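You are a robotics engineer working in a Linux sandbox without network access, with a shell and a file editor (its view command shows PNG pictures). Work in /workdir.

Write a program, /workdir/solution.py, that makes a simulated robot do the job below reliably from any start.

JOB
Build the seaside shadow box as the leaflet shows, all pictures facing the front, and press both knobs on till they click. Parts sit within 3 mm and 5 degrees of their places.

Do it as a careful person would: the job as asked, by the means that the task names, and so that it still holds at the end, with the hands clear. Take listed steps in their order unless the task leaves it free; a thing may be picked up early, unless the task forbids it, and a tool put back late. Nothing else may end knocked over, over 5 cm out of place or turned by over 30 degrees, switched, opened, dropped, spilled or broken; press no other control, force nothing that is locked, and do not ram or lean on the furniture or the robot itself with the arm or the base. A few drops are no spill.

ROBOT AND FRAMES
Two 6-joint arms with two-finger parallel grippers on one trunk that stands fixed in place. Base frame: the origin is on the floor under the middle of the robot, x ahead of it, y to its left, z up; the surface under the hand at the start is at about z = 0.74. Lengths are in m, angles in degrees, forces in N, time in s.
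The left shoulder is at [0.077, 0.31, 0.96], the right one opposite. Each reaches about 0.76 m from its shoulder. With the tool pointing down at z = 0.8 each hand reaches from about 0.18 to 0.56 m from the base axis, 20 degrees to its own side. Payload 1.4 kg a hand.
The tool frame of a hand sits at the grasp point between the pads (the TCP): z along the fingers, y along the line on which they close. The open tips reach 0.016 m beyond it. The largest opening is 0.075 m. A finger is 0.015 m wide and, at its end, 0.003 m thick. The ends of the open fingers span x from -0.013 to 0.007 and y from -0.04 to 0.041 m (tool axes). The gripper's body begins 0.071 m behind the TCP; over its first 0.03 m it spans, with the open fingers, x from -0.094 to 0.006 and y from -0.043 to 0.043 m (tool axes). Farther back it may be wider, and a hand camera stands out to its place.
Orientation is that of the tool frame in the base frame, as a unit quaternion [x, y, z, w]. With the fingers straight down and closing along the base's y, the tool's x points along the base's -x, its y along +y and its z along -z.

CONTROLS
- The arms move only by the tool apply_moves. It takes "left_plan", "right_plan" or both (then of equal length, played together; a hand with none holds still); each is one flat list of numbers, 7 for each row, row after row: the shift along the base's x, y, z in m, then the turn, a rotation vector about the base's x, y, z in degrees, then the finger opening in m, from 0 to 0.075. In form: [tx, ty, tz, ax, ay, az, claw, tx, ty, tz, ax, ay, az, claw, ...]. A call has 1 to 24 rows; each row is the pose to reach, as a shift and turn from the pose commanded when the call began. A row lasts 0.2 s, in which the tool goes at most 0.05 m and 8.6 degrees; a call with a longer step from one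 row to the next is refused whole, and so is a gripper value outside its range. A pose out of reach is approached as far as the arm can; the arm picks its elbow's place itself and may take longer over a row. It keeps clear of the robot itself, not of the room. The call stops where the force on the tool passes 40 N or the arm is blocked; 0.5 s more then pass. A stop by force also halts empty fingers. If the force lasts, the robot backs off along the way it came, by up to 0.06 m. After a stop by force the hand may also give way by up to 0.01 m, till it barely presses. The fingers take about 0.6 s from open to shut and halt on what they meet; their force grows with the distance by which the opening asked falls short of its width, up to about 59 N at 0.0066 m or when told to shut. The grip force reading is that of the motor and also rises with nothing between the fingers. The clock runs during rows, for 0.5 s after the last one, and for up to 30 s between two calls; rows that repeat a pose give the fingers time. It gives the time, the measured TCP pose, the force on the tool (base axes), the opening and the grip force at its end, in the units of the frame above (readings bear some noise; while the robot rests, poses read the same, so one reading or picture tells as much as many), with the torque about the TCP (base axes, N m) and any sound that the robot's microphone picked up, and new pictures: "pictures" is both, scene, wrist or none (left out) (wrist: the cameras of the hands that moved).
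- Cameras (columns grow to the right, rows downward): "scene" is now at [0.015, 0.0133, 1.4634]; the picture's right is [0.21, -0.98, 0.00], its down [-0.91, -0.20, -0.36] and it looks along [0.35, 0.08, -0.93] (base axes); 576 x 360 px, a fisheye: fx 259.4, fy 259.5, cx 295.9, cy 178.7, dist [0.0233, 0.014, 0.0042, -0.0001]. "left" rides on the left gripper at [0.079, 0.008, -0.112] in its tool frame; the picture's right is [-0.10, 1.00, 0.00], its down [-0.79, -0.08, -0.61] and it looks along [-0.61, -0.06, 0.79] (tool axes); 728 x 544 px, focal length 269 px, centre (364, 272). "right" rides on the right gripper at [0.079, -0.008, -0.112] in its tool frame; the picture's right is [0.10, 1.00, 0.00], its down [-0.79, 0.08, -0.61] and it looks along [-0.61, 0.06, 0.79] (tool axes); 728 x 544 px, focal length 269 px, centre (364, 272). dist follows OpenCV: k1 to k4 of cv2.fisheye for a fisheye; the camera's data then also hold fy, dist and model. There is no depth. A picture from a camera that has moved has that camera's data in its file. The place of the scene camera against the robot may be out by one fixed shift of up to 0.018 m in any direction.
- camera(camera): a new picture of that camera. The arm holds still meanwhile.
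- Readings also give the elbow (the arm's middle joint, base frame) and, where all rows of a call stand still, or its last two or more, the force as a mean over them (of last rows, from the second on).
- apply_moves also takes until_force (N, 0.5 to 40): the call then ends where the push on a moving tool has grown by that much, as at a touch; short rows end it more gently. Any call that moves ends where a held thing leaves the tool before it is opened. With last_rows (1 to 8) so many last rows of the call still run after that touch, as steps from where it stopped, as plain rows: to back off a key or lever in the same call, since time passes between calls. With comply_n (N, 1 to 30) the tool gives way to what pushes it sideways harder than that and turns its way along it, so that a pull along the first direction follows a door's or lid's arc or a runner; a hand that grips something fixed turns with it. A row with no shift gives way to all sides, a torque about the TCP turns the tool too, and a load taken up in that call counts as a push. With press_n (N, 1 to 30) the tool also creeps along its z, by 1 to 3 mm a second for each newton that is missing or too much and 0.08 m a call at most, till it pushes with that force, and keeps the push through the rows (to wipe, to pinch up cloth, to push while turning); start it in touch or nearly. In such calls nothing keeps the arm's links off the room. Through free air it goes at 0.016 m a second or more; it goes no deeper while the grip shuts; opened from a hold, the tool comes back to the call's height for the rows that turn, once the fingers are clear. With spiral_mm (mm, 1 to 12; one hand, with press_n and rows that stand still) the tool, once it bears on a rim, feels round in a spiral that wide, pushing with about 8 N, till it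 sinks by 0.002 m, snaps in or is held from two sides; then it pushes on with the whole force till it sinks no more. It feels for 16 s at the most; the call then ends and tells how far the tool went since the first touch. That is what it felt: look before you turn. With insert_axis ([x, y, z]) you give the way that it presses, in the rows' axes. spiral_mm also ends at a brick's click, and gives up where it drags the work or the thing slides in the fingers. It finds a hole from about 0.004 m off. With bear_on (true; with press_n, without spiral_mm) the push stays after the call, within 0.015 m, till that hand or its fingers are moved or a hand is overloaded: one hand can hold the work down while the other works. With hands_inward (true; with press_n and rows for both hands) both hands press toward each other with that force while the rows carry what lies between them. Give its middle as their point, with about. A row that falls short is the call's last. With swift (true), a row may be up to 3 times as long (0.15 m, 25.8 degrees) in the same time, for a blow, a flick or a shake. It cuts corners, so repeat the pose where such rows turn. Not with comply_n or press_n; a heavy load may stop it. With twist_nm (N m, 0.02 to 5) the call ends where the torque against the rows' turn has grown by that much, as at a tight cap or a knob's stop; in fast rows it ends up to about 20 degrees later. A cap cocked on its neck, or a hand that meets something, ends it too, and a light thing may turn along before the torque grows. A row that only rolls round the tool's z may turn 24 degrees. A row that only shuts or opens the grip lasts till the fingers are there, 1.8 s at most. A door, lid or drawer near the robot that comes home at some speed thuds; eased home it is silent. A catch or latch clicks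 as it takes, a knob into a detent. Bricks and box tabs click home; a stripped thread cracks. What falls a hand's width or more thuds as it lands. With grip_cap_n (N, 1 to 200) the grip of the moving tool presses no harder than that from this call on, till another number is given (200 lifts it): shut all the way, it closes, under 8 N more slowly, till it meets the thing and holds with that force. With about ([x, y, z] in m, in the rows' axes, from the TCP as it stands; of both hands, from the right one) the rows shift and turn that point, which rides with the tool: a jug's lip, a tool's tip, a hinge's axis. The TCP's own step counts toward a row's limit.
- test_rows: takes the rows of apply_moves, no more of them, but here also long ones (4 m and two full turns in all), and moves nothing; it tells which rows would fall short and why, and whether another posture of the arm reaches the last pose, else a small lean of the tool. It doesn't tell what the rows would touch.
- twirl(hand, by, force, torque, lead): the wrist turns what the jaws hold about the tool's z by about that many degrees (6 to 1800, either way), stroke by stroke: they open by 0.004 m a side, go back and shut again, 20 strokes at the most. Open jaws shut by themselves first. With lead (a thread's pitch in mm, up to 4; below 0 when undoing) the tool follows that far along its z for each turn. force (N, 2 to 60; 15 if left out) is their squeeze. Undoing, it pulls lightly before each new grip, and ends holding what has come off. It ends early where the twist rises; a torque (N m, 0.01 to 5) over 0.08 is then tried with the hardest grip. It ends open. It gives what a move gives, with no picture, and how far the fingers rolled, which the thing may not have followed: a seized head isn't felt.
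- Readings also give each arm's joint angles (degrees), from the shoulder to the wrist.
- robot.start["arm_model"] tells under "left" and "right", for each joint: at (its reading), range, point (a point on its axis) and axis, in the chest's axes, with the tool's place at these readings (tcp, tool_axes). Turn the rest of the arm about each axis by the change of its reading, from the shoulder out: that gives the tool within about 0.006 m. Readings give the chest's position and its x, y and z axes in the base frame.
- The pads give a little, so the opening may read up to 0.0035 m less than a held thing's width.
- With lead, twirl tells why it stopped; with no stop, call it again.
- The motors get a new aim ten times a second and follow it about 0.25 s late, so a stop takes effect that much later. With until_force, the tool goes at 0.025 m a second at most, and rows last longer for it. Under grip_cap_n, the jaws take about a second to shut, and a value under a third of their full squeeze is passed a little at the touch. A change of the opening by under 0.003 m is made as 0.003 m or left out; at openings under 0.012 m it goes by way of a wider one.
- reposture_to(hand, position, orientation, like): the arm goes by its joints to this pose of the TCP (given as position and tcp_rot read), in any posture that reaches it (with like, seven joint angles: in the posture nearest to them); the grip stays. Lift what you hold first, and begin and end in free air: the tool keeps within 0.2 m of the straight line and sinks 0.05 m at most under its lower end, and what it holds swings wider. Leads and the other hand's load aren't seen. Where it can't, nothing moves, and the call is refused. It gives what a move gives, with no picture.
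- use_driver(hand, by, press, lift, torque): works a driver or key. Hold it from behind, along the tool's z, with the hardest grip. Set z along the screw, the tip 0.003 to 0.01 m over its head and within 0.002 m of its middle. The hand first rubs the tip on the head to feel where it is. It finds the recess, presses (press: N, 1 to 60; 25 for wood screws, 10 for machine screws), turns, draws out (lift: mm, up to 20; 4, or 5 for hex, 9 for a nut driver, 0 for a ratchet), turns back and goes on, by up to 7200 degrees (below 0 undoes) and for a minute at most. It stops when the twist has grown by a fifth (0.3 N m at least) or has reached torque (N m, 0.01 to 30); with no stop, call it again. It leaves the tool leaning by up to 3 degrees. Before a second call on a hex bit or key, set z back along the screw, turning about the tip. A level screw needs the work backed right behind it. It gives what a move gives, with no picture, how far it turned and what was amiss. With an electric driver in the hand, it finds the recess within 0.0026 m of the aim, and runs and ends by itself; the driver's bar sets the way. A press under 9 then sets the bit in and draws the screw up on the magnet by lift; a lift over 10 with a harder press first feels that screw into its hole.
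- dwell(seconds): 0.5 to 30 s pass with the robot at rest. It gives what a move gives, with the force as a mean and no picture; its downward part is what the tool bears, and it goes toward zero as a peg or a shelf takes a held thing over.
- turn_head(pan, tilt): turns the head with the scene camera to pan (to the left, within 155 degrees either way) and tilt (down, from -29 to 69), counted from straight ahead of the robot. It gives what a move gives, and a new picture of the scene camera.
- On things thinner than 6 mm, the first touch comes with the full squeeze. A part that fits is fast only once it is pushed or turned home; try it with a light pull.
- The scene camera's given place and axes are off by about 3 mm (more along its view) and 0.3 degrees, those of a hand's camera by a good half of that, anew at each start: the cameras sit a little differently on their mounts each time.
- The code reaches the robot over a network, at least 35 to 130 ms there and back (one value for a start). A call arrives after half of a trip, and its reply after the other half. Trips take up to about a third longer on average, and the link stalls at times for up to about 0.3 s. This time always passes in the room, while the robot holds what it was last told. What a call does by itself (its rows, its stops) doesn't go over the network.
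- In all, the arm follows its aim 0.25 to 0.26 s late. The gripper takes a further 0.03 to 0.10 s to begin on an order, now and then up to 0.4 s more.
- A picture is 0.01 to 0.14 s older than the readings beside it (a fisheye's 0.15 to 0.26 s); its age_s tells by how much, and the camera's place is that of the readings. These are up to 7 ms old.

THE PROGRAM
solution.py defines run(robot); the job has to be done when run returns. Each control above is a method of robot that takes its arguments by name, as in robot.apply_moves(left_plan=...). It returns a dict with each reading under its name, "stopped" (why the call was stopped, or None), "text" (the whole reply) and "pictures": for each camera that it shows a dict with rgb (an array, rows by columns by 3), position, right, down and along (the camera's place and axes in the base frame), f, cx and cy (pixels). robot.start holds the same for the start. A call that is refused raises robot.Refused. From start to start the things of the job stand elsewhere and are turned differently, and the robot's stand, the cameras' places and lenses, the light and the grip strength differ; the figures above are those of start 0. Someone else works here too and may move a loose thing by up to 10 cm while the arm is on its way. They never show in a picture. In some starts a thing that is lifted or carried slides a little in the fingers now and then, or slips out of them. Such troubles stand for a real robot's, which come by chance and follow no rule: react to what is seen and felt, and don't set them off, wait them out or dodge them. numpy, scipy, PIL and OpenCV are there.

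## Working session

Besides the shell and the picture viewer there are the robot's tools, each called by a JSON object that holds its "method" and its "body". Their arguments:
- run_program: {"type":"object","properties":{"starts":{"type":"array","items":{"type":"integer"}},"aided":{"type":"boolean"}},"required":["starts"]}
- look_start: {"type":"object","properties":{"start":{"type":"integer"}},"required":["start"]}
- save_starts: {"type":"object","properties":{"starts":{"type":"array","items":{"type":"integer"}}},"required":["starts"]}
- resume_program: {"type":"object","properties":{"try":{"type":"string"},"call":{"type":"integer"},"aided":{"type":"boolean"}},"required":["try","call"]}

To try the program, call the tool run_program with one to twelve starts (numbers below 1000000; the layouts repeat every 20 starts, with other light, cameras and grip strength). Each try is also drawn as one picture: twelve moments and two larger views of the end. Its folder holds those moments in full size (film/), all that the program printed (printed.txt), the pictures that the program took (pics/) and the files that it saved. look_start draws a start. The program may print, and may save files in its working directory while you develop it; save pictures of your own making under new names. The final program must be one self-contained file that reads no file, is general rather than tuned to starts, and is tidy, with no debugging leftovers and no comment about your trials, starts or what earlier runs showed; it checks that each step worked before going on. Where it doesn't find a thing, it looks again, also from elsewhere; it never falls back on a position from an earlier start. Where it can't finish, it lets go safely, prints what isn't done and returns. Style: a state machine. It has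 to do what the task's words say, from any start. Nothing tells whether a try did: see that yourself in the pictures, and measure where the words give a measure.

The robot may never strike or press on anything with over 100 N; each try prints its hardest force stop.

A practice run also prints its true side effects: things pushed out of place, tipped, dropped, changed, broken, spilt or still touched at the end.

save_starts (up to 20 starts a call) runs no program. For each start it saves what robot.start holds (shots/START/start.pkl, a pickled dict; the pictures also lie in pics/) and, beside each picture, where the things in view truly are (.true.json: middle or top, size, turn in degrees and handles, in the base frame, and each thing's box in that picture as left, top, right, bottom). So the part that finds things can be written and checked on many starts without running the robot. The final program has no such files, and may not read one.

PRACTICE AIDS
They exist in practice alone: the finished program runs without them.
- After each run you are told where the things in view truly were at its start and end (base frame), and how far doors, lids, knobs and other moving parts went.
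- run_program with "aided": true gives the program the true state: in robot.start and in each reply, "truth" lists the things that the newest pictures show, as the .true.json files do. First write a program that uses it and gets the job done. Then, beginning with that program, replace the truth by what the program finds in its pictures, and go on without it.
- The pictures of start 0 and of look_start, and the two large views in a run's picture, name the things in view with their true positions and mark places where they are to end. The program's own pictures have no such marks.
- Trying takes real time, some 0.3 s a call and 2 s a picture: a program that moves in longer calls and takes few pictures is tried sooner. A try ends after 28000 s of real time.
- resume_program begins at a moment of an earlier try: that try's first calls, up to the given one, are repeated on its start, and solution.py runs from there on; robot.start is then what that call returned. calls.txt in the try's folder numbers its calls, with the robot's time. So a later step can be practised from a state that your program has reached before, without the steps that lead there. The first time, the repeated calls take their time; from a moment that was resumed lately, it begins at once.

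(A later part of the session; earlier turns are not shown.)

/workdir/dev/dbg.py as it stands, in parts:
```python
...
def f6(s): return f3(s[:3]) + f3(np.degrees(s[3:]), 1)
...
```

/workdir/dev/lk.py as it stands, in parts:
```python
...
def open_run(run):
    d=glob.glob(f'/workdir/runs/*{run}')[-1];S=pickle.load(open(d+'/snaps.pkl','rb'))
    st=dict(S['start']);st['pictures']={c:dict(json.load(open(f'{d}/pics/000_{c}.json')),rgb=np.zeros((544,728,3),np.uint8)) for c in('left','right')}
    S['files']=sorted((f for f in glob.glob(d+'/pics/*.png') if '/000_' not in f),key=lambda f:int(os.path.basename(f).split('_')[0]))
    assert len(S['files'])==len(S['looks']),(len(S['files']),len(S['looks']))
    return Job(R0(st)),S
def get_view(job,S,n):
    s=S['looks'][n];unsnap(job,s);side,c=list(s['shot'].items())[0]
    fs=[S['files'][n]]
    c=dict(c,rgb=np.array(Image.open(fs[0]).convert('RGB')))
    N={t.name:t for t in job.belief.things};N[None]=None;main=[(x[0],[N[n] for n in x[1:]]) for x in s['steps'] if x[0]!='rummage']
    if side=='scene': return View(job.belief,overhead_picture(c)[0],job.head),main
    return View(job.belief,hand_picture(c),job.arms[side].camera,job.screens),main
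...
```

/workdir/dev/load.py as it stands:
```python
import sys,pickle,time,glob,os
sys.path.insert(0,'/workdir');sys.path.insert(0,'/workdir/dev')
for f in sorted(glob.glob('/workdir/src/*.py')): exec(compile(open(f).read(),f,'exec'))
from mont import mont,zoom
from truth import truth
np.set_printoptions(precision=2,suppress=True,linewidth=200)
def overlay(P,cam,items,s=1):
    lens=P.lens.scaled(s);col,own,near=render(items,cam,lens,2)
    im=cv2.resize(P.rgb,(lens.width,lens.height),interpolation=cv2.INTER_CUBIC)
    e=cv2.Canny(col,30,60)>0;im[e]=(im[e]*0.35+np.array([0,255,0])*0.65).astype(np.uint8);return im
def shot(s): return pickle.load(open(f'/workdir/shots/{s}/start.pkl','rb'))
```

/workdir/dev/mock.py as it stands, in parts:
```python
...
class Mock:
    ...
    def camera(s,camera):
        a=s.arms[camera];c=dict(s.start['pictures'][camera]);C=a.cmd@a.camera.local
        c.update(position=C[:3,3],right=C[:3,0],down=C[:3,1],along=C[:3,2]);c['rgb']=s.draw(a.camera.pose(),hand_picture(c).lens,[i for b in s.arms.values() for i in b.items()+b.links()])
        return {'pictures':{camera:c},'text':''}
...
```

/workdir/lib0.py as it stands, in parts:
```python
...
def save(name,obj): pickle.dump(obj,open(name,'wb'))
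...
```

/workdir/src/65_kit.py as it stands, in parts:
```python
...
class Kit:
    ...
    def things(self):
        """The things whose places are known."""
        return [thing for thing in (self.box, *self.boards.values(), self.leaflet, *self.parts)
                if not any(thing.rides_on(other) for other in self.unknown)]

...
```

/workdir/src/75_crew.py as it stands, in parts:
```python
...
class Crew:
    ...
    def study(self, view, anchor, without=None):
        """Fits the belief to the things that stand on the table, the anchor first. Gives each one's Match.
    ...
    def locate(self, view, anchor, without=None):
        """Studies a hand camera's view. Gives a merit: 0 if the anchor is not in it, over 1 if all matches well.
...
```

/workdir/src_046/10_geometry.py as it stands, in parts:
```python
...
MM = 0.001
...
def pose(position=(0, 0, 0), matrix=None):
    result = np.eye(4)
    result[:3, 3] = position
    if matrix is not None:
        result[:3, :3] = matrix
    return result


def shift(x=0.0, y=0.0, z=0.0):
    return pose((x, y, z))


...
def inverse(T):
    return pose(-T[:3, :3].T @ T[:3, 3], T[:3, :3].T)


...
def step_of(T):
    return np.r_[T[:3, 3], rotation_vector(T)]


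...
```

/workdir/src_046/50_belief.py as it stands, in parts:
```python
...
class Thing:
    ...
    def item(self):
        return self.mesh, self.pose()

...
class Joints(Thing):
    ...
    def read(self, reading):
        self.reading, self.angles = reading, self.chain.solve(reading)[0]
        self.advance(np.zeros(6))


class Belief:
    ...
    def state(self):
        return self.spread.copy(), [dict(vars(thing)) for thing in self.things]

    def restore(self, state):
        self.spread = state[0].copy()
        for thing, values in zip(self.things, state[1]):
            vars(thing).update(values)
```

```bash
cd /workdir && awk '$1>=224' runs/047_start246/log.txt | cut -c1-230 | grep -v "look#\|seek" | head -90
```

```text
 224  553     rummage True top frame at (0.393 -0.220 0.813) yaw19 tilt84 err(-1 -1 -1) y-0.5 t84/84 72s
 224  553 STATE retrieve top frame 
 224  555     meeting ('(0.330 -0.073 0.980)', 'z(0.97 -0.00 -0.26)', 'grip', '(0 0 11)', 'z(0.00 0.00 -1.00)') 1s
 224  555     salvage ('right', '(-55 49 3)', 'z(0.00 -1.00 -0.00)', 'clasp', 0.0058, 'skew 0', 'open 0.026') 1s
 226  566   reach right (0.348 -0.211 0.927) (2.3 -0.7 -0.9)(-0.0 -0.6 0.0) q (20 21 93 71 94 3) off (0.2 -0.3 -0.2 3.4 2.4 -0.7) w25.9
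 227  568     spot top frame 500:0.81 d3.7 (-0.7 1.5 0.2)(-0.1 0.4 -1.0) err(-1 -1 1) y-0.2 t84/84 => (-61.0 -59.4 -30.1)(83.8 3.9 -8.9)
 228  569   settle 1 (0.4 -2.7 1.6)(-0.2 1.0 0.3) -> (-0.8 0.2 -0.4)(-0.1 0.2 0.3)
 229  570   glide (-0.5 -0.4 -0.5)(-0.0 0.1 0.0) w25.9 F(-0.1 0.7 0.7) T(-0.02 0.01 0.00)
 230  572     spot top frame 500:0.76 d0.7 (0.0 0.1 0.1)(0.1 -0.1 0.2) err(-1 -1 1) y-0.2 t84/84 => (-60.9 -59.4 -30.0)(83.8 3.7 -8.8)
 231  572   settle 1 (-1.2 -0.7 -3.1)(-0.0 0.1 -0.1) -> (0.3 -0.6 1.0)(0.1 -0.8 0.1)
 232  573   jaws 5.1 (0.1 -0.3 0.6)(-0.2 0.2 -0.1) F(-2.5 -0.3 0.0) T(-0.02 0.00 0.01)
 233  575   glide (0.3 -0.4 1.0)(0.0 0.2 -0.1) w5.1 F(-0.1 0.3 -2.0) T(0.01 -0.02 -0.02)
 233  575 STATE hand_over top frame 
 234  577     spot top frame 500:0.77 d8.4 (-0.4 0.7 -0.0)(-0.1 0.2 0.1) err(-1 -0 3) y0.1 t84/84 => (-61.2 -58.6 14.7)(83.7 3.8 -8.4)
 234  578     meeting ('(0.330 -0.073 0.980)', 'z(0.97 -0.00 -0.26)', 'grip', '(0 0 11)', 'z(0.00 0.00 -1.00)') 1s
 237  589   reach right (0.330 -0.073 0.980) (-0.3 0.4 1.8)(-0.9 0.1 -0.0) q (70 4 147 -24 153 -103) off (0.2 -0.3 -0.2 3.2 2.3 -0.8) w5.1
 239  594   reach left (0.398 0.050 0.992) (-0.1 -1.0 2.9)(0.4 -0.1 -0.1) q (23 22 84 56 39 -49) off (-0.2 0.4 -0.4 4.7 -0.6 -2.7) w38.1
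 240  596   glide (0.5 -0.3 0.3)(0.1 -0.0 -0.0) w38.1 F(0.6 0.8 1.0) T(-0.03 0.00 -0.03)
 242  600     face_off (4.7 0.0 -2.1)(-0.2 0.2 0.5) top frame at (0.380 -0.029 0.925) yaw110 tilt53 err(-0 -1 1) y-1.0 t53/53
 245  602   settle 3 (-1.0 -0.5 -4.8)(-0.2 -0.2 0.5) -> (0.5 0.4 0.7)(0.5 0.0 0.2)
 246  603   glide (-1.3 -0.7 -1.9)(-0.1 -0.0 0.2) w38.1 F(-0.9 0.8 0.9) T(-0.01 0.03 -0.02)
 248  606     face_off (-0.2 -0.5 -0.8)(0.1 0.1 -0.2) top frame at (0.380 -0.029 0.925) yaw110 tilt53 err(0 -1 1) y-1.1 t53/53
 251  608   settle 3 (-0.5 -0.1 -2.2)(0.0 -0.1 0.0) -> (0.5 -0.9 0.3)(0.4 -0.3 -0.0)
 252  610   jaws 13.4 (-2.6 -0.3 -0.6)(-0.3 -0.4 0.4) F(3.4 -1.1 -0.1) T(0.03 0.08 0.01)
 253  611   jaws 17.9 (-0.1 0.2 -0.0)(0.1 -0.1 -0.0) F(-0.1 -0.1 0.9) T(-0.07 0.00 0.05)
 254  612   glide (0.4 0.0 0.5)(0.3 0.1 -0.1) w17.9 F(0.6 0.9 -1.3) T(0.04 0.05 0.04)
 254  612 STATE make_way top frame 
 254  612 STATE put_back top frame 
 254  612   reach left (0.375 -0.394 0.814) NO WAY
 257  623   reach right (0.186 -0.480 0.990) (0.8 0.7 0.5)(-0.1 -0.3 0.4) q (-58 -2 104 76 88 -2) off (0.2 -0.3 -0.2 3.3 2.2 -0.8) w17.9
 257  623   reach left (0.375 -0.394 0.814) NO WAY
 257  623 TROUBLE there is no clear way for the left hand
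 257  623 STATE recover top frame 
 258  624   jaws 13.4 (0.3 -0.6 0.1)(0.1 0.1 -0.0) F(1.9 -0.7 -0.2) T(-0.04 0.02 -0.01)
 259  625   jaws 17.9 (-0.1 -0.1 0.0)(0.1 -0.1 0.1) F(-0.6 1.1 -1.0) T(0.00 -0.02 0.03)
 259  625 STATE survey top frame 
 261  632   reach left (0.186 0.480 0.990) (-0.2 0.4 -0.0)(-0.1 0.3 0.4) q (-58 -5 106 74 91 -1) off (-0.2 0.4 -0.4 4.5 -0.7 -2.7) w13.4
 262  635 STATE make_way top frame 
 262  636 STATE put_back top frame 
 262  636   reach left (0.376 -0.394 0.814) NO WAY
 262  636   reach left (0.376 -0.394 0.814) NO WAY
 262  636 TROUBLE there is no clear way for the left hand
 262  636 STATE recover top frame 
 263  637   jaws 13.4 (0.1 0.0 -0.0)(-0.0 0.0 -0.1) F(1.1 1.0 -0.2) T(0.04 -0.05 -0.03)
 264  638   jaws 17.9 (-0.6 -0.2 -0.3)(-0.0 0.0 0.0) F(-0.7 1.1 -0.6) T(-0.05 0.01 0.02)
 264  638 STATE survey top frame 
 265  642 STATE make_way top frame 
 265  642 STATE put_back top frame 
 265  642   reach left (0.375 -0.394 0.814) NO WAY
 265  642   reach left (0.375 -0.394 0.814) NO WAY
 265  642 TROUBLE there is no clear way for the left hand
 265  642 STATE recover top frame 
 266  643   jaws 13.4 (0.1 0.1 -0.0)(0.0 -0.0 -0.0) F(0.7 1.1 -0.3) T(0.04 -0.01 -0.04)
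 267  644   jaws 17.9 (-0.1 -0.0 -0.1)(-0.2 -0.0 0.0) F(-0.6 1.0 -0.7) T(-0.06 0.00 -0.02)
 267  644 STATE survey top frame 
 268  647 STATE make_way top frame 
 268  647 STATE put_back top frame 
 268  647   reach left (0.375 -0.394 0.814) NO WAY
 268  647   reach left (0.375 -0.394 0.814) NO WAY
 268  647 TROUBLE there is no clear way for the left hand
 268  647 STATE recover top frame 
 269  648   jaws 13.4 (0.1 0.0 -0.0)(0.0 -0.0 -0.0) F(0.8 0.8 -0.4) T(0.05 -0.05 -0.04)
 270  649   jaws 17.9 (-0.1 0.0 -0.1)(0.0 -0.0 -0.0) F(-0.4 1.2 -1.1) T(-0.05 0.03 0.01)
 270  649 STATE survey top frame 
 271  651 STATE make_way top frame 
 271  651 STATE put_back top frame 
 271  651   reach left (0.375 -0.393 0.814) NO WAY
 271  651   reach left (0.375 -0.393 0.814) NO WAY
 271  651 TROUBLE there is no clear way for the left hand
 271  651 STATE recover top frame 
 272  652   jaws 13.4 (0.1 0.1 -0.0)(0.0 -0.0 -0.0) F(0.8 0.9 -0.2) T(0.00 0.00 -0.01)
 273  653   jaws 17.9 (-0.1 -0.0 0.0)(0.0 -0.0 0.2) F(-0.4 0.8 -0.6) T(-0.03 0.03 0.00)
 273  653 STATE put_back top frame 
 273  653   reach left (0.375 -0.393 0.814) NO WAY
 273  653   reach left (0.375 -0.393 0.814) NO WAY
 273  653 TROUBLE there is no clear way for the left hand
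 273  653 STATE recover top frame 
 274  654   jaws 13.4 (0.1 0.1 -0.0)(0.0 -0.0 -0.0) F(1.0 0.9 -0.4) T(0.01 -0.01 -0.03)
 275  654   jaws 17.9 (-0.1 -0.1 -0.1)(-0.0 0.0 0.0) F(-0.1 1.0 -0.6) T(-0.02 0.00 0.00)
 275  654 STATE put_back top frame 
 275  654   reach left (0.375 -0.393 0.814) NO WAY
 275  654   reach left (0.375 -0.393 0.814) NO WAY
 275  654 TROUBLE there is no clear way for the left hand
 275  654 GIVEUP top frame {'name': 'top frame', 'centre': [0.184, 0.473, 0.977], 'size': [0.176, 0.124, 0.028], 'yaw': 55.0, 'tilt': 1, 'foot_top_z': [0.961, 0.993]}
 275  654 STATE give_up top frame 
 276  657   glide (-0.3 -0.5 1.1)(0.0 0.0 -0.0) w13.4 F(0.0 -0.5 0.4) T(0.00 0.02 -0.02)
 277  658    TEXT ['heard: thud, thud, thud']
 277  658   jaws 25.3 (0.3 -0.2 0.9)(-0.0 0.3 -0.0) F(-0.2 -0.2 0.3) T(-0.01 -0.05 0.00)
 278  659   glide (-0.2 0.5 -0.0)(0.1 0.5 -0.0) w25.3 F(0.3 -0.1 -1.4) T(0.02 -0.02 0.00)
 279  661   reach left (0.186 0.480 0.990) (0.3 0.5 -2.4)(-0.0 0.5 -0.1) q (-58 -5 106 74 91 -0) off (-0.2 0.4 -0.4 4.5 -0.7 -2.7) w25.3
```

```bash
cd /workdir && awk '$1>=323 && $1<=330' runs/047_start244/log.txt | cut -c1-230 | head -20; echo; awk '$1>=160 && $1<=200' runs/047_start245/log.txt | cut -c1-200 | head -120; echo;  awk '$1>=484 && $1<=490' runs/047_start242/log.txt | cut -c1-200
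```

```text
 324  829   reach right (0.422 -0.200 0.865) (0.3 0.3 0.9)(-0.0 -0.3 -0.2) q (17 23 102 48 106 80) off (-0.1 0.2 0.1 2.4 -0.4 2.2) w12.0
 325  830   look#70R panel board  500:0.98:0.98 d3.2 (0.1 0.9 -0.8)(0.1 0.0 0.1) err(-2 -4 -1) y-0.5 t0/0 
 325  837     rummage True front knob at (0.431 -0.216 0.756) yaw-52 tilt179 err(-1 -4 -0) y-10.8 t179/180 7s
 325  837 STATE retrieve front knob 
 325  840     perch ('(0.350 -0.193 0.767)', 'z(-0.29 -0.50 -0.82)', 'tilt 91') 0s
 325  840     salvage ('left', '(1 0 8)', 'z(0.78 0.21 0.59)', 'clasp', 0.018000000000000002, 'skew 0', 'open 0.038') 3s
 325  840   reach left (0.412 -0.171 0.792) NO WAY
 327  844   reach right (0.186 -0.480 0.990) (0.3 -0.8 0.3)(0.1 0.6 -0.2) q (-55 -5 106 75 90 -3) off (-0.1 0.2 0.0 2.5 -0.4 2.2) w12.0
 327  847   reach left (0.412 -0.171 0.792) NO WAY
 327  847 TROUBLE there is no clear way for the left hand
 327  847 STATE recover front knob 
 328  847   jaws 28.1 (0.0 0.0 0.0)(0.0 -0.0 0.0) F(-0.0 -0.1 -0.1) T(0.00 -0.02 -0.01)
 329  848   jaws 12.0 (0.1 -0.0 0.1)(-0.0 -0.0 0.0) F(0.8 -0.8 0.7) T(-0.04 0.04 -0.03)
 329  848 STATE survey front knob 
 330  850 FELL front knob {'name': 'corner knob', 'centre': [0.432, -0.212, 0.756], 'size': [0.018, 0.018, 0.017], 'yaw': -41.0, 'tilt': 180, 'foot_top_z': [0.747, 0.764]}
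 330  850 STATE rummage front knob 

 160  317   look#38R box  500:0.97:0.97 d0.3 (-0.0 -0.1 0.1)(-0.0 0.0 -0.0) err(5 -2 0) y0.8 t0/0 
 160  317     spot right side panel 0:0.00 d1.1 (0.0 0.0 0.0)(-0.0 0.0 0.0) err(6 -9 -9) y1.0 t1/10 => (1.0 1.3 96.1)(0.6 -0.2 0.2)
 161  319   look#39L box  500:0.95:0.98 d1.7 (-1.0 -0.3 0.5)(0.0 0.1 0.0) err(5 -2 0) y0.8 t0/0 
 161  319     spot right side panel 500:0.56 d1.2 (0.2 0.0 0.1)(0.0 -0.1 0.0) err(5 -9 -9) y1.0 t1/10 => (1.1 1.9 96.0)(0.6 -0.3 0.2)
 163  321   settle 2 (-1.0 2.0 -1.0)(0.6 -0.3 -0.2) -> (-0.2 0.2 -0.7)(0.3 -0.5 -0.1)
 164  321    down (2.5 -0.0 87.7)(-0.1 -0.1 -0.2) F(1.2 -2.6 0.7) T(0.04 0.05 0.01)
 165  325    push (2, 0.6) (11.2 2.9 78.3)(0.7 -2.0 0.1) F(-1.0 1.2 -0.7) T(0.01 -0.01 0.00)
 166  326    relax (12.3 2.4 78.4)(0.8 -2.0 0.2) F(0.2 -0.8 -0.4) T(0.03 -0.01 0.01)
 166  326   lowered (2, 0) h78.4
 167  328   look#40R box  500:0.90:0.96 d1.0 (-0.2 -0.1 0.1)(-0.0 0.0 0.1) err(5 -2 0) y0.9 t0/0 
 167  328     spot right side panel 0:0.00 d1.5 (0.0 0.0 0.0)(-0.0 0.0 -0.0) err(5 -9 -10) y0.9 t2/12 => (11.9 2.3 78.3)(0.7 -2.0 0.1)
 168  330   look#41L box  500:0.95:0.98 d1.8 (0.9 0.5 -0.3)(0.1 -0.1 -0.1) err(5 -2 0) y0.8 t0/0 
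 168  330     spot right side panel 500:0.56 d2.8 (2.0 0.1 0.2)(0.1 -1.3 -0.0) err(5 -8 -10) y1.0 t3/12 => (14.1 1.8 78.8)(0.7 -3.3 0.2)
 169  331   glide (-0.4 -0.4 0.1)(-0.1 -0.1 -0.0) w3.0 F(0.3 1.3 -1.6) T(0.00 -0.03 -0.03)
 170  332   settle 1 (13.7 1.6 -3.9)(0.7 -3.4 -0.2) -> (0.9 0.1 -1.6)(0.2 -0.0 -0.1)
 171  334   look#42R box  500:0.95:0.98 d0.3 (-0.1 -0.0 0.0)(-0.0 0.0 0.0) err(5 -2 0) y0.8 t0/0 
 171  334     spot right side panel 0:0.00 d1.2 (0.0 0.0 0.0)(-0.0 -0.0 0.0) err(6 -9 -9) y0.9 t0/9 => (1.0 -0.0 97.5)(0.2 0.0 0.1)
 172  336   look#43L box  500:0.96:0.98 d1.7 (-0.1 -0.0 0.2)(0.1 -0.1 0.1) err(5 -2 0) y0.8 t0/0 
 172  336     spot right side panel 500:0.59 d1.2 (0.6 -0.0 0.2)(-0.0 -0.3 0.0) err(5 -8 -9) y0.8 t0/9 => (1.6 0.2 97.5)(0.1 -0.4 -0.0)
 173  337   settle 1 (3.5 0.4 -2.5)(0.1 -0.4 0.0) -> (0.4 -0.1 0.9)(0.3 -0.0 0.0)
 174  338    down (-0.9 0.5 87.8)(0.8 -0.7 0.1) F(-1.0 1.1 -0.7) T(0.03 0.00 0.00)
 175  341    push (2, 0.6) (8.1 2.1 77.7)(0.5 -2.3 0.3) F(-0.2 1.2 -0.5) T(-0.01 0.01 0.00)
 176  342    relax (8.2 1.4 77.6)(0.5 -2.3 0.3) F(-0.6 0.8 0.3) T(0.01 0.01 -0.04)
 176  342   lowered (-2, 0) h77.6
 177  343   look#44R box  500:0.89:0.96 d1.0 (-0.0 0.2 0.0)(0.0 -0.0 0.0) err(5 -2 0) y0.8 t0/0 
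 177  344     spot right side panel 0:0.00 d1.5 (0.0 0.0 0.0)(0.0 0.0 0.0) err(4 -8 -9) y1.1 t2/10 => (8.4 1.4 77.7)(0.5 -2.3 0.3)
 178  346   look#45L box  500:0.96:0.98 d1.7 (1.0 0.1 0.1)(-0.1 -0.0 -0.3) err(5 -2 0) y0.8 t0/0 
 178  346     spot right side panel 500:0.62 d2.9 (2.2 0.0 0.5)(0.0 -1.3 0.0) err(5 -7 -8) y1.3 t4/10 => (10.4 0.6 78.1)(0.5 -3.5 0.6)
 178  346 TROUBLE the right side panel does not go in
 178  346 STATE recover right side panel 
 179  348   jaws 3.0 (-0.1 0.0 0.0)(0.0 -0.2 0.1) F(-0.6 0.8 -0.6) T(-0.04 0.01 0.00)
 180  350   glide (-0.5 -1.6 -0.1)(-0.0 0.1 -0.1) w3.0 F(0.9 0.3 -1.0) T(-0.04 0.03 -0.01)
 181  351   jaws 33.8 (-0.0 -0.0 0.1)(0.0 -0.0 -0.0) F(-0.7 -0.1 -0.1) T(0.01 -0.03 0.03)
 181  351 STATE survey right side panel 
 183  356   reach right (0.186 -0.480 0.990) (-0.2 -1.1 -0.3)(0.0 -0.1 -0.5) q (-55 -2 104 79 89 1) off (0.2 -0.3 0.4 -1.1 1.3 -1.3) w33.8
 185  363   reach left (0.186 0.480 0.990) (-1.3 -0.7 -1.2)(-0.1 0.6 -0.0) q (-55 -3 104 77 91 -2) off (-0.4 0.2 0.1 0.4 -1.1 0.7) w3.0
 186  366 STATE carry right side panel 
 188  373   reach left (0.246 -0.052 0.970) (-0.3 -0.0 0.8)(0.5 -0.3 0.1) q (61 14 92 50 78 -29) off (-0.4 0.2 0.1 0.4 -1.1 0.7) w3.0
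 189  375   look#47L box  500:0.96:0.98 d4.4 (1.0 2.6 0.1)(0.3 -0.2 -0.3) err(5 -2 0) y0.8 t0/0 
 191  385   reach right (0.365 -0.157 0.917) (0.2 -0.3 -1.1)(-0.1 -0.1 0.1) q (20 35 76 82 71 -33) off (0.1 -0.3 0.4 -1.1 1.3 -1.2) w33.8
 192  387   look#48R box  500:0.96:0.96 d2.6 (3.3 0.3 0.3)(-0.2 -0.4 0.3) err(5 -2 0) y0.8 t0/0 
 192  388     spot right side panel 500:0.94 d8.0 (6.2 -0.5 4.8)(0.1 -5.2 -0.3) err(6 -4 -0) y0.8 t6/5 => (7.7 -0.6 133.8)(0.3 -5.9 0.0)
 192  388 STATE insert right side panel in hand (2.6 0.2 -0.4)(0.2 17.2 -0.5) eyes 2
 193  390   settle 1 (7.6 -0.3 -7.9)(0.4 -5.9 -0.0) -> (1.9 -1.0 -1.2)(-0.3 -0.0 -0.0)
 194  391   glide (-0.0 0.8 0.1)(0.0 0.0 0.0) w3.0 F(-0.6 0.6 0.7) T(0.05 0.01 0.01)
 194  391   settle 0 (-0.0 0.8 -0.9)(0.0 0.0 0.0) -> (-0.0 0.8 -0.9)(0.0 0.0 0.0)
 195  393   look#49R box  500:0.94:0.96 d0.3 (0.0 0.1 0.0)(-0.0 -0.0 0.0) err(5 -2 0) y0.8 t0/0 
 195  394     spot right side panel 500:0.96 d1.6 (-0.1 -0.5 0.4)(-0.1 0.0 -0.3) err(6 -4 0) y0.5 t0/1 => (0.1 0.2 97.2)(-0.1 0.0 -0.3)
 196  396   look#50L box  500:0.97:0.98 d1.6 (-0.5 -0.1 0.4)(-0.0 -0.0 0.0) err(5 -2 0) y0.8 t0/0 
 196  396     spot right side panel 500:0.72 d1.5 (0.1 -0.2 -0.1)(-0.2 0.2 0.0) err(5 -3 -0) y0.5 t0/1 => (0.5 0.4 96.6)(-0.3 0.2 -0.3)

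 484 1168   reach right (0.288 -0.392 0.865) (-0.7 1.7 2.0)(0.2 -0.2 -0.1) q (-24 -1 132 46 104 89) off (0.7 0.3 0.3 0.2 2.0 -1.5) w28.8
 485 1169   look#109R panel board  500:0.94:0.94 d3.1 (0.3 -0.4 -1.5)(-0.1 -0.0 0.0) err(1 5 -0) y0.5 t0/0 
 485 1176     rummage True back knob at (0.281 -0.409 0.756) yaw171 tilt88 err(0 4 -1) y1.6 t88/90 7s
 485 1176 STATE retrieve back knob 
 485 1177     perch ('(0.279 -0.417 0.769)', 'z(0.10 0.56 -0.82)', 'tilt 19') 0s
 485 1177     salvage ('right', '(-0 -1 8)', 'z(-0.00 -0.81 -0.59)', 'clasp', 0.018000000000000002, 'skew 0', 'open 0.038') 1s
 486 1181   reach right (0.291 -0.378 0.807) (0.3 -0.1 2.1)(0.2 -0.1 -0.2) q (-8 14 134 38 121 94) off (0.7 0.3 0.3 0.2 1.9 -1.4) w37.8
 487 1182   look#110R panel board  500:0.89:0.89 d2.3 (0.4 -1.6 -0.9)(-0.2 0.1 0.0) err(1 4 -0) y0.5 t0/0 
 487 1182     spot back knob 149:0.00 d2.7 (0.0 0.0 0.0)(0.0 0.0 0.0) err(-54 14 -1) y74.6 t88/90 => (225.1 45.7 -93.7)(70.1 -60.2 -56.2)
 487 1182 TROUBLE the back knob is not in sight
 487 1182 STATE recover back knob 
 488 1183   jaws 28.2 (0.0 0.0 0.0)(-0.0 0.0 0.0) F(-0.1 -0.0 -0.1) T(-0.01 0.02 0.00)
 489 1183   jaws 37.8 (0.0 -0.1 0.1)(0.1 -0.1 0.1) F(0.0 -0.3 0.9) T(0.02 0.05 0.02)
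 489 1183 STATE survey back knob 
```

```bash
cd /workdir && awk '$1>=100 && $1<=160' runs/047_start245/log.txt | cut -c1-190 | grep -v "look#" | head -100
```

```text
 100  221   glide (0.4 0.1 -0.7)(0.1 0.1 0.0) w3.0 F(1.0 -1.8 0.4) T(0.06 -0.01 0.01)
 100  221   settle 0 (0.2 0.2 -1.7)(0.1 0.1 0.0) -> (0.2 0.2 -1.7)(0.1 0.1 0.0)
 101  222     spot right side panel 500:0.88 d1.0 (-0.5 0.2 0.3)(-0.0 0.1 0.0) err(7 -4 -7) y0.4 t0/0 => (-0.3 0.3 97.9)(0.1 0.2 -0.0)
 102  224     spot right side panel 500:0.71 d1.8 (-0.2 0.1 0.4)(0.1 -0.1 0.1) err(6 -4 -7) y0.3 t0/0 => (0.1 0.8 97.7)(0.0 0.1 -0.1)
 104  225   settle 2 (0.1 0.8 -2.7)(0.0 0.1 0.1) -> (0.6 0.1 0.1)(-0.1 -0.2 -0.0)
 105  226    down (1.0 0.2 87.8)(0.2 -0.9 0.2) F(-1.3 3.1 -0.9) T(0.01 0.00 -0.02)
 106  230    push (2, 0.6) (4.2 1.0 83.3)(0.3 -1.1 0.2) F(-0.1 -1.3 2.8) T(0.10 0.00 0.03)
 107  231    down (3.6 0.9 83.7)(-0.1 -0.2 0.3) F(0.6 -2.0 8.1) T(0.39 0.09 0.03)
 108  232    push (3, 0.0) (4.1 1.0 83.4)(0.2 -0.7 0.1) F(-1.7 1.6 2.2) T(0.10 -0.04 0.02)
 109  236    push (5, 1.0) (4.2 1.4 83.0)(0.2 -0.8 0.1) F(-0.5 -0.1 6.2) T(0.26 0.05 0.01)
 110  240    push (8, 1.5) (2.6 1.7 81.5)(0.3 -0.7 0.1) F(0.1 -0.6 8.2) T(0.29 0.02 -0.04)
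 111  244    push (11, 1.5) (6.9 1.7 74.4)(0.5 -1.6 0.0) F(0.3 -1.8 9.1) T(0.36 -0.02 0.04)
 112  246    relax (2.2 0.2 77.5)(0.4 -0.6 0.1) F(1.1 -1.8 1.3) T(-0.01 0.01 0.00)
 112  246   lowered (0, 0) h77.5
 113  248     spot right side panel 500:0.84 d1.5 (6.9 -2.4 0.2)(-1.2 -5.3 -0.1) err(6 -4 -8) y0.5 t6/8 => (8.6 -2.5 77.7)(-0.9 -6.0 0.2)
 114  249     spot right side panel 500:0.71 d1.5 (2.5 1.5 0.2)(1.2 -1.7 -0.1) err(5 -3 -9) y0.4 t8/8 => (11.2 -0.3 77.6)(0.3 -7.8 0.2)
 115  251   glide (-0.4 0.1 -0.2)(0.1 -0.2 0.1) w3.0 F(-0.8 0.3 -0.9) T(-0.06 0.03 -0.03)
 117  253   settle 2 (11.2 0.0 -8.1)(0.4 -8.1 -0.2) -> (0.5 0.8 0.7)(-0.2 -0.1 0.0)
 118  254     spot right side panel 500:0.85 d1.2 (0.3 -0.7 0.1)(-0.1 -0.2 -0.0) err(7 -5 -8) y0.1 t0/1 => (0.8 -0.1 95.3)(-0.4 -0.2 -0.1)
 119  256     spot right side panel 500:0.70 d0.7 (0.1 0.1 0.1)(0.1 -0.1 0.1) err(6 -5 -9) y0.1 t0/1 => (1.5 0.8 95.1)(-0.2 -0.4 -0.0)
 123  259   settle 4 (1.5 0.9 -0.1)(-0.2 -0.4 0.0) -> (0.3 0.5 -0.8)(-0.5 -0.1 0.1)
 124  259    down (-0.2 -1.0 88.7)(-0.3 -0.6 -0.3) F(-0.9 2.9 -1.1) T(0.03 -0.02 0.01)
 125  263    push (2, 0.6) (5.3 -0.0 82.4)(0.0 -1.2 0.0) F(-0.3 1.4 0.3) T(-0.03 -0.06 0.04)
 126  263    relax (5.1 -0.5 82.8)(0.1 -1.1 0.0) F(-0.7 -0.6 -0.3) T(0.02 0.03 0.04)
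 126  263   lowered (0, 0) h82.8
 127  265     spot right side panel 500:0.88 d1.4 (0.5 -0.8 0.1)(-0.1 -0.1 -0.0) err(6 -4 -8) y0.1 t1/2 => (5.6 -1.5 82.8)(-0.0 -1.3 -0.2)
 128  266     spot right side panel 500:0.73 d1.4 (0.7 0.3 0.1)(0.2 -0.4 0.1) err(6 -4 -8) y0.3 t2/2 => (6.5 -1.1 82.7)(0.3 -1.8 0.1)
 129  267   glide (-0.9 -0.8 -0.3)(-0.1 -0.0 -0.1) w3.0 F(-0.2 -0.4 -1.3) T(0.01 0.00 -0.02)
 130  268   settle 1 (5.6 -2.0 -2.9)(0.1 -1.8 -0.2) -> (-0.0 -0.1 -1.4)(0.2 0.2 0.1)
 131  270     spot right side panel 500:0.86 d0.8 (-0.1 -0.0 0.2)(0.0 0.0 -0.1) err(6 -4 -7) y0.0 t0/0 => (-0.1 -0.3 97.6)(0.2 0.2 -0.2)
 132  271     spot right side panel 500:0.73 d0.7 (-0.0 0.0 0.1)(0.0 0.0 0.1) err(6 -3 -7) y0.0 t0/0 => (0.4 0.2 97.3)(0.3 0.1 -0.2)
 133  272   settle 1 (0.4 -0.9 -2.3)(0.3 0.1 0.2) -> (0.4 -0.0 -0.8)(0.4 0.1 0.2)
 134  273    down (0.6 1.2 87.8)(1.0 -0.6 -0.0) F(-0.7 -0.8 -0.1) T(0.02 -0.01 -0.03)
 135  276    push (2, 0.6) (5.6 3.1 83.0)(0.7 -1.0 0.2) F(0.6 -0.8 2.7) T(0.14 0.05 -0.05)
 136  277    relax (5.5 2.2 83.7)(0.7 -0.9 0.4) F(1.5 -3.7 2.5) T(0.19 0.04 0.05)
 136  277   lowered (0, 1.2) h83.7
 137  278     spot right side panel 500:0.88 d1.4 (0.7 0.1 0.2)(0.2 -0.6 -0.2) err(6 -3 -8) y0.3 t2/1 => (6.4 2.5 83.7)(0.9 -1.6 0.1)
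 138  280     spot right side panel 500:0.72 d1.5 (-0.4 -0.2 0.0)(-0.2 0.3 0.2) err(6 -3 -8) y0.5 t1/1 => (5.8 2.3 83.6)(0.7 -1.3 0.3)
 139  281   glide (0.0 -0.7 -0.4)(-0.1 0.3 -0.0) w3.0 F(-0.1 0.1 -0.7) T(-0.02 -0.03 0.00)
 141  282   settle 2 (5.4 1.6 -2.6)(0.6 -1.1 -0.3) -> (0.9 -0.2 0.8)(0.3 -0.7 -0.2)
 142  284     spot right side panel 500:0.88 d0.9 (-0.0 -0.5 0.1)(0.0 0.0 -0.1) err(6 -3 -7) y0.2 t1/0 => (0.9 -0.9 95.4)(0.3 -0.7 0.0)
 143  285     spot right side panel 500:0.71 d0.7 (0.2 0.0 0.1)(0.0 -0.0 0.0) err(6 -3 -7) y0.4 t1/0 => (1.2 -0.8 95.2)(0.2 -0.7 0.2)
 145  287   settle 2 (1.1 0.5 -0.2)(0.2 -0.7 -0.2) -> (0.4 0.2 -1.2)(0.3 -0.4 0.3)
 146  287    down (-1.1 -0.8 87.4)(0.3 -0.0 -0.2) F(0.9 -0.2 1.3) T(0.03 0.02 0.01)
 147  291    push (2, 0.6) (3.0 1.4 83.9)(0.5 -0.7 -0.0) F(0.4 -1.1 3.7) T(0.15 0.03 -0.03)
 148  292    down (-0.9 1.0 82.8)(-0.1 1.0 0.3) F(-0.2 -0.7 8.1) T(0.47 0.10 0.05)
 149  293    down (-1.9 0.8 82.0)(-0.1 0.9 0.3) F(-1.6 0.7 8.2) T(0.43 0.16 0.09)
 150  295    push (3, 0.0) (-1.3 0.6 81.5)(0.3 0.3 0.4) F(-1.3 1.5 3.0) T(0.09 0.02 0.04)
 151  299    push (5, 1.0) (-0.8 1.0 80.9)(0.3 -0.1 0.2) F(0.7 -1.4 7.2) T(0.25 0.06 0.02)
 152  303    push (8, 1.5) (-0.3 0.4 79.6)(0.2 -0.1 0.1) F(0.3 -1.6 8.9) T(0.29 0.04 0.01)
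 153  307    push (11, 1.5) (3.6 1.0 73.3)(0.4 -1.2 0.0) F(0.0 -1.4 9.2) T(0.33 0.01 0.00)
 154  308    down (-11.1 -0.8 74.9)(0.0 2.2 0.1) F(0.7 -3.3 6.7) T(0.46 0.05 0.03)
 155  309    relax (-11.3 -0.6 75.5)(0.0 2.4 0.1) F(-0.7 0.9 0.0) T(0.01 0.01 0.01)
 155  309   lowered (0, -1.2) h75.5
 156  311     spot right side panel 0:0.00 d1.6 (0.0 0.0 0.0)(-0.0 -0.0 0.0) err(6 -10 -9) y0.3 t2/9 => (-12.3 -0.8 75.5)(0.0 2.4 0.4)
 157  313     spot right side panel 500:0.54 d2.7 (1.4 0.1 -0.0)(0.1 -0.9 0.3) err(6 -10 -9) y0.5 t1/9 => (-10.9 -0.3 74.9)(0.0 1.4 0.7)
 158  314   glide (0.8 0.0 1.1)(-0.1 0.1 -0.0) w3.0 F(-0.9 1.0 -2.2) T(-0.05 0.01 -0.02)
 159  315   settle 1 (-10.3 -0.3 -1.1)(-0.0 1.5 -0.7) -> (0.9 1.5 -0.1)(0.6 -0.2 -0.2)
 160  317     spot right side panel 0:0.00 d1.1 (0.0 0.0 0.0)(-0.0 0.0 0.0) err(6 -9 -9) y1.0 t1/10 => (1.0 1.3 96.1)(0.6 -0.2 0.2)
```

```bash
cd /workdir && awk '$1>=80 && $1<=100' runs/047_start245/log.txt | cut -c1-190 | head -60; grep -n "def side_mesh" -A12 src/40_parts.py
```

```text
  80  184   look#16R box  500:0.96:0.94 d1.6 (-0.2 0.1 0.0)(0.0 -0.0 -0.1) err(5 -3 -1) y0.5 t0/0 
  80  184     spot left side panel 500:0.98 d2.2 (-0.2 0.1 0.2)(0.6 0.4 -0.2) err(5 -3 -1) y0.3 t1/0 => (-0.1 0.0 0.2)(0.6 0.4 -0.2)
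  81  186   look#17L box  500:0.82:0.92 d2.7 (-0.2 0.3 0.9)(0.1 0.0 0.0) err(5 -3 -1) y0.4 t0/0 
  81  186     spot left side panel 277:0.70 d1.4 (-0.0 0.3 0.1)(-0.0 -0.0 0.0) err(6 -3 -1) y0.4 t1/0 => (-0.1 0.2 0.3)(0.6 0.3 -0.1)
  81  186 STATE pick right side panel x0 lean-15 yaw-0
  84  191   reach left (0.472 0.314 0.869) (0.5 -0.0 -5.3)(0.5 -0.1 -0.0) q (-1 32 87 60 106 87) off (-0.5 0.4 -0.2 0.4 -1.1 0.7) w28.1
  85  192   look#18L cutout board  500:0.97:0.94 d4.6 (-3.8 -2.0 -1.3)(-0.3 0.3 -0.0) err(4 -2 -1) y0.9 t0/0 
  86  193   settle 1 (3.7 1.3 -6.8)(0.8 -0.4 -0.0) -> (1.6 0.1 -1.1)(0.1 -0.3 0.0)
  87  193   glide (-0.4 1.0 -2.2)(0.1 -0.0 0.1) w28.1 F(0.7 0.5 1.4) T(-0.02 0.04 0.03)
  88  194   look#19L cutout board  500:0.88:0.89 d1.8 (-0.5 -0.6 -0.4)(-0.2 0.1 -0.1) err(4 -1 -1) y0.9 t0/0 
  89  195   settle 1 (-0.2 1.2 -4.7)(0.4 -0.1 0.0) -> (-0.2 -0.2 -0.3)(-0.2 -0.3 -0.3)
  90  196   jaws 3.1 (-0.0 -0.2 0.0)(0.1 -0.1 -0.0) F(-1.3 -0.2 0.3) T(-0.01 -0.01 0.02)
  91  198   glide (-0.2 -1.6 2.8)(-0.3 -0.1 -0.0) w3.0 F(-0.3 -0.5 -1.1) T(0.02 0.00 0.05)
  91  198 STATE carry right side panel 
  94  208   reach left (0.247 -0.056 0.966) (-0.2 -0.8 0.3)(-0.2 0.4 0.1) q (63 24 77 64 85 -27) off (-0.4 0.2 0.0 0.3 -1.3 0.9) w3.0
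  95  209   look#20L box  500:0.97:0.99 d4.4 (0.8 1.7 2.7)(0.5 -0.1 -0.1) err(5 -2 -1) y0.4 t0/0 
  97  216   reach right (0.398 -0.188 0.938) (1.1 0.5 0.7)(0.2 -0.2 0.1) q (10 23 87 72 58 -62) off (0.2 -0.3 0.4 -1.1 1.4 -1.2) w33.8
  98  218   look#21R box  500:0.92:0.96 d2.4 (0.3 1.0 -1.4)(0.3 0.2 0.2) err(5 -2 -1) y0.5 t0/0 
  98  218     spot right side panel 500:0.90 d5.1 (-0.6 -0.6 -7.4)(-0.4 0.2 0.0) err(5 -4 -8) y0.5 t1/0 => (-1.0 -2.0 119.6)(-0.5 -0.0 0.0)
  98  218 STATE insert right side panel in hand (1.8 0.0 7.3)(-0.4 -0.3 0.0) eyes 2
  99  220   settle 1 (-1.0 -2.0 6.4)(-0.5 -0.0 -0.0) -> (1.3 -0.3 2.5)(-0.0 -0.4 -0.2)
 100  221   glide (0.4 0.1 -0.7)(0.1 0.1 0.0) w3.0 F(1.0 -1.8 0.4) T(0.06 -0.01 0.01)
 100  221   settle 0 (0.2 0.2 -1.7)(0.1 0.1 0.0) -> (0.2 0.2 -1.7)(0.1 0.1 0.0)
96:def side_mesh():
97-    return plate([(rectangle(-50, 50, 0, 90), WHITE)],
98-                 [(rectangle(x, x + 8, 0, 90), TEAL) for x in range(-44, 44, 16)], WHITE, None)
99-
100-
101-def sky_mesh():
102-    return plate([(rectangle(-76, 76, 0, 90), (125, 180, 230))],
103-                 [(rectangle(-76, 76, 0, 30.5), (50, 115, 170)), (disc(15, 73, 9), (245, 210, 70))], BEECH)
104-
105-
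106-def pane_mesh():
107-    """Only the border that is printed on both faces is drawn; through the glass it looks dark."""
108-    border = [rectangle(-76, -66, 0, 90), rectangle(66, 76, 0, 90), rectangle(-66, 66, 83.2, 90),
```

```bash
cd /workdir && cat > /tmp/t.py <<'EOF'
exec(open('/workdir/dev/lk.py').read().split("if __name__")[0])
job,S=open_run('047_start245');kit=job.kit
v,main=get_view(job,S,21)
job.locate(v,kit.box);p=main[-1][1][0];print(p.name)
others=[t for t in kit.things() if t is not p];before=job.belief.state();T0=p.pose();axis=p.parent.pose()[:3,1]
ims=[]
for slide in (None,0,-4*MM,4*MM,8*MM):
    job.belief.restore(before);p.local=p.local@shift(z=-(slide or 0))
    m=v.study([p],others,None if slide is None else 0,axis)[p]
    print(slide,m.count,m.share,f6(step_of(inverse(T0)@p.pose())))
    if slide in(None,0): ims.append(overlay(v.picture,v.camera.pose(),[p.item()],3)[300:1000,700:1450])
Image.fromarray(np.hstack(ims)).save('v/a.png')
EOF
python3 /tmp/t.py
```

```text
right side panel
None 500 0.901456892490387 (-0.6 -0.6 -7.4)(-0.4 0.2 0.0)
0 500 0.9487161040306091 (-0.3 -0.5 -1.1)(-0.3 0.1 0.0)
-0.004 500 0.8570459485054016 (-0.5 -0.5 4.0)(-0.4 0.3 0.1)
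0.004 500 0.956007182598114 (-0.2 -0.5 -1.3)(-0.3 0.1 0.0)
0.008 500 0.8704433441162109 (-0.7 -0.7 -9.0)(-0.5 0.4 0.1)
```

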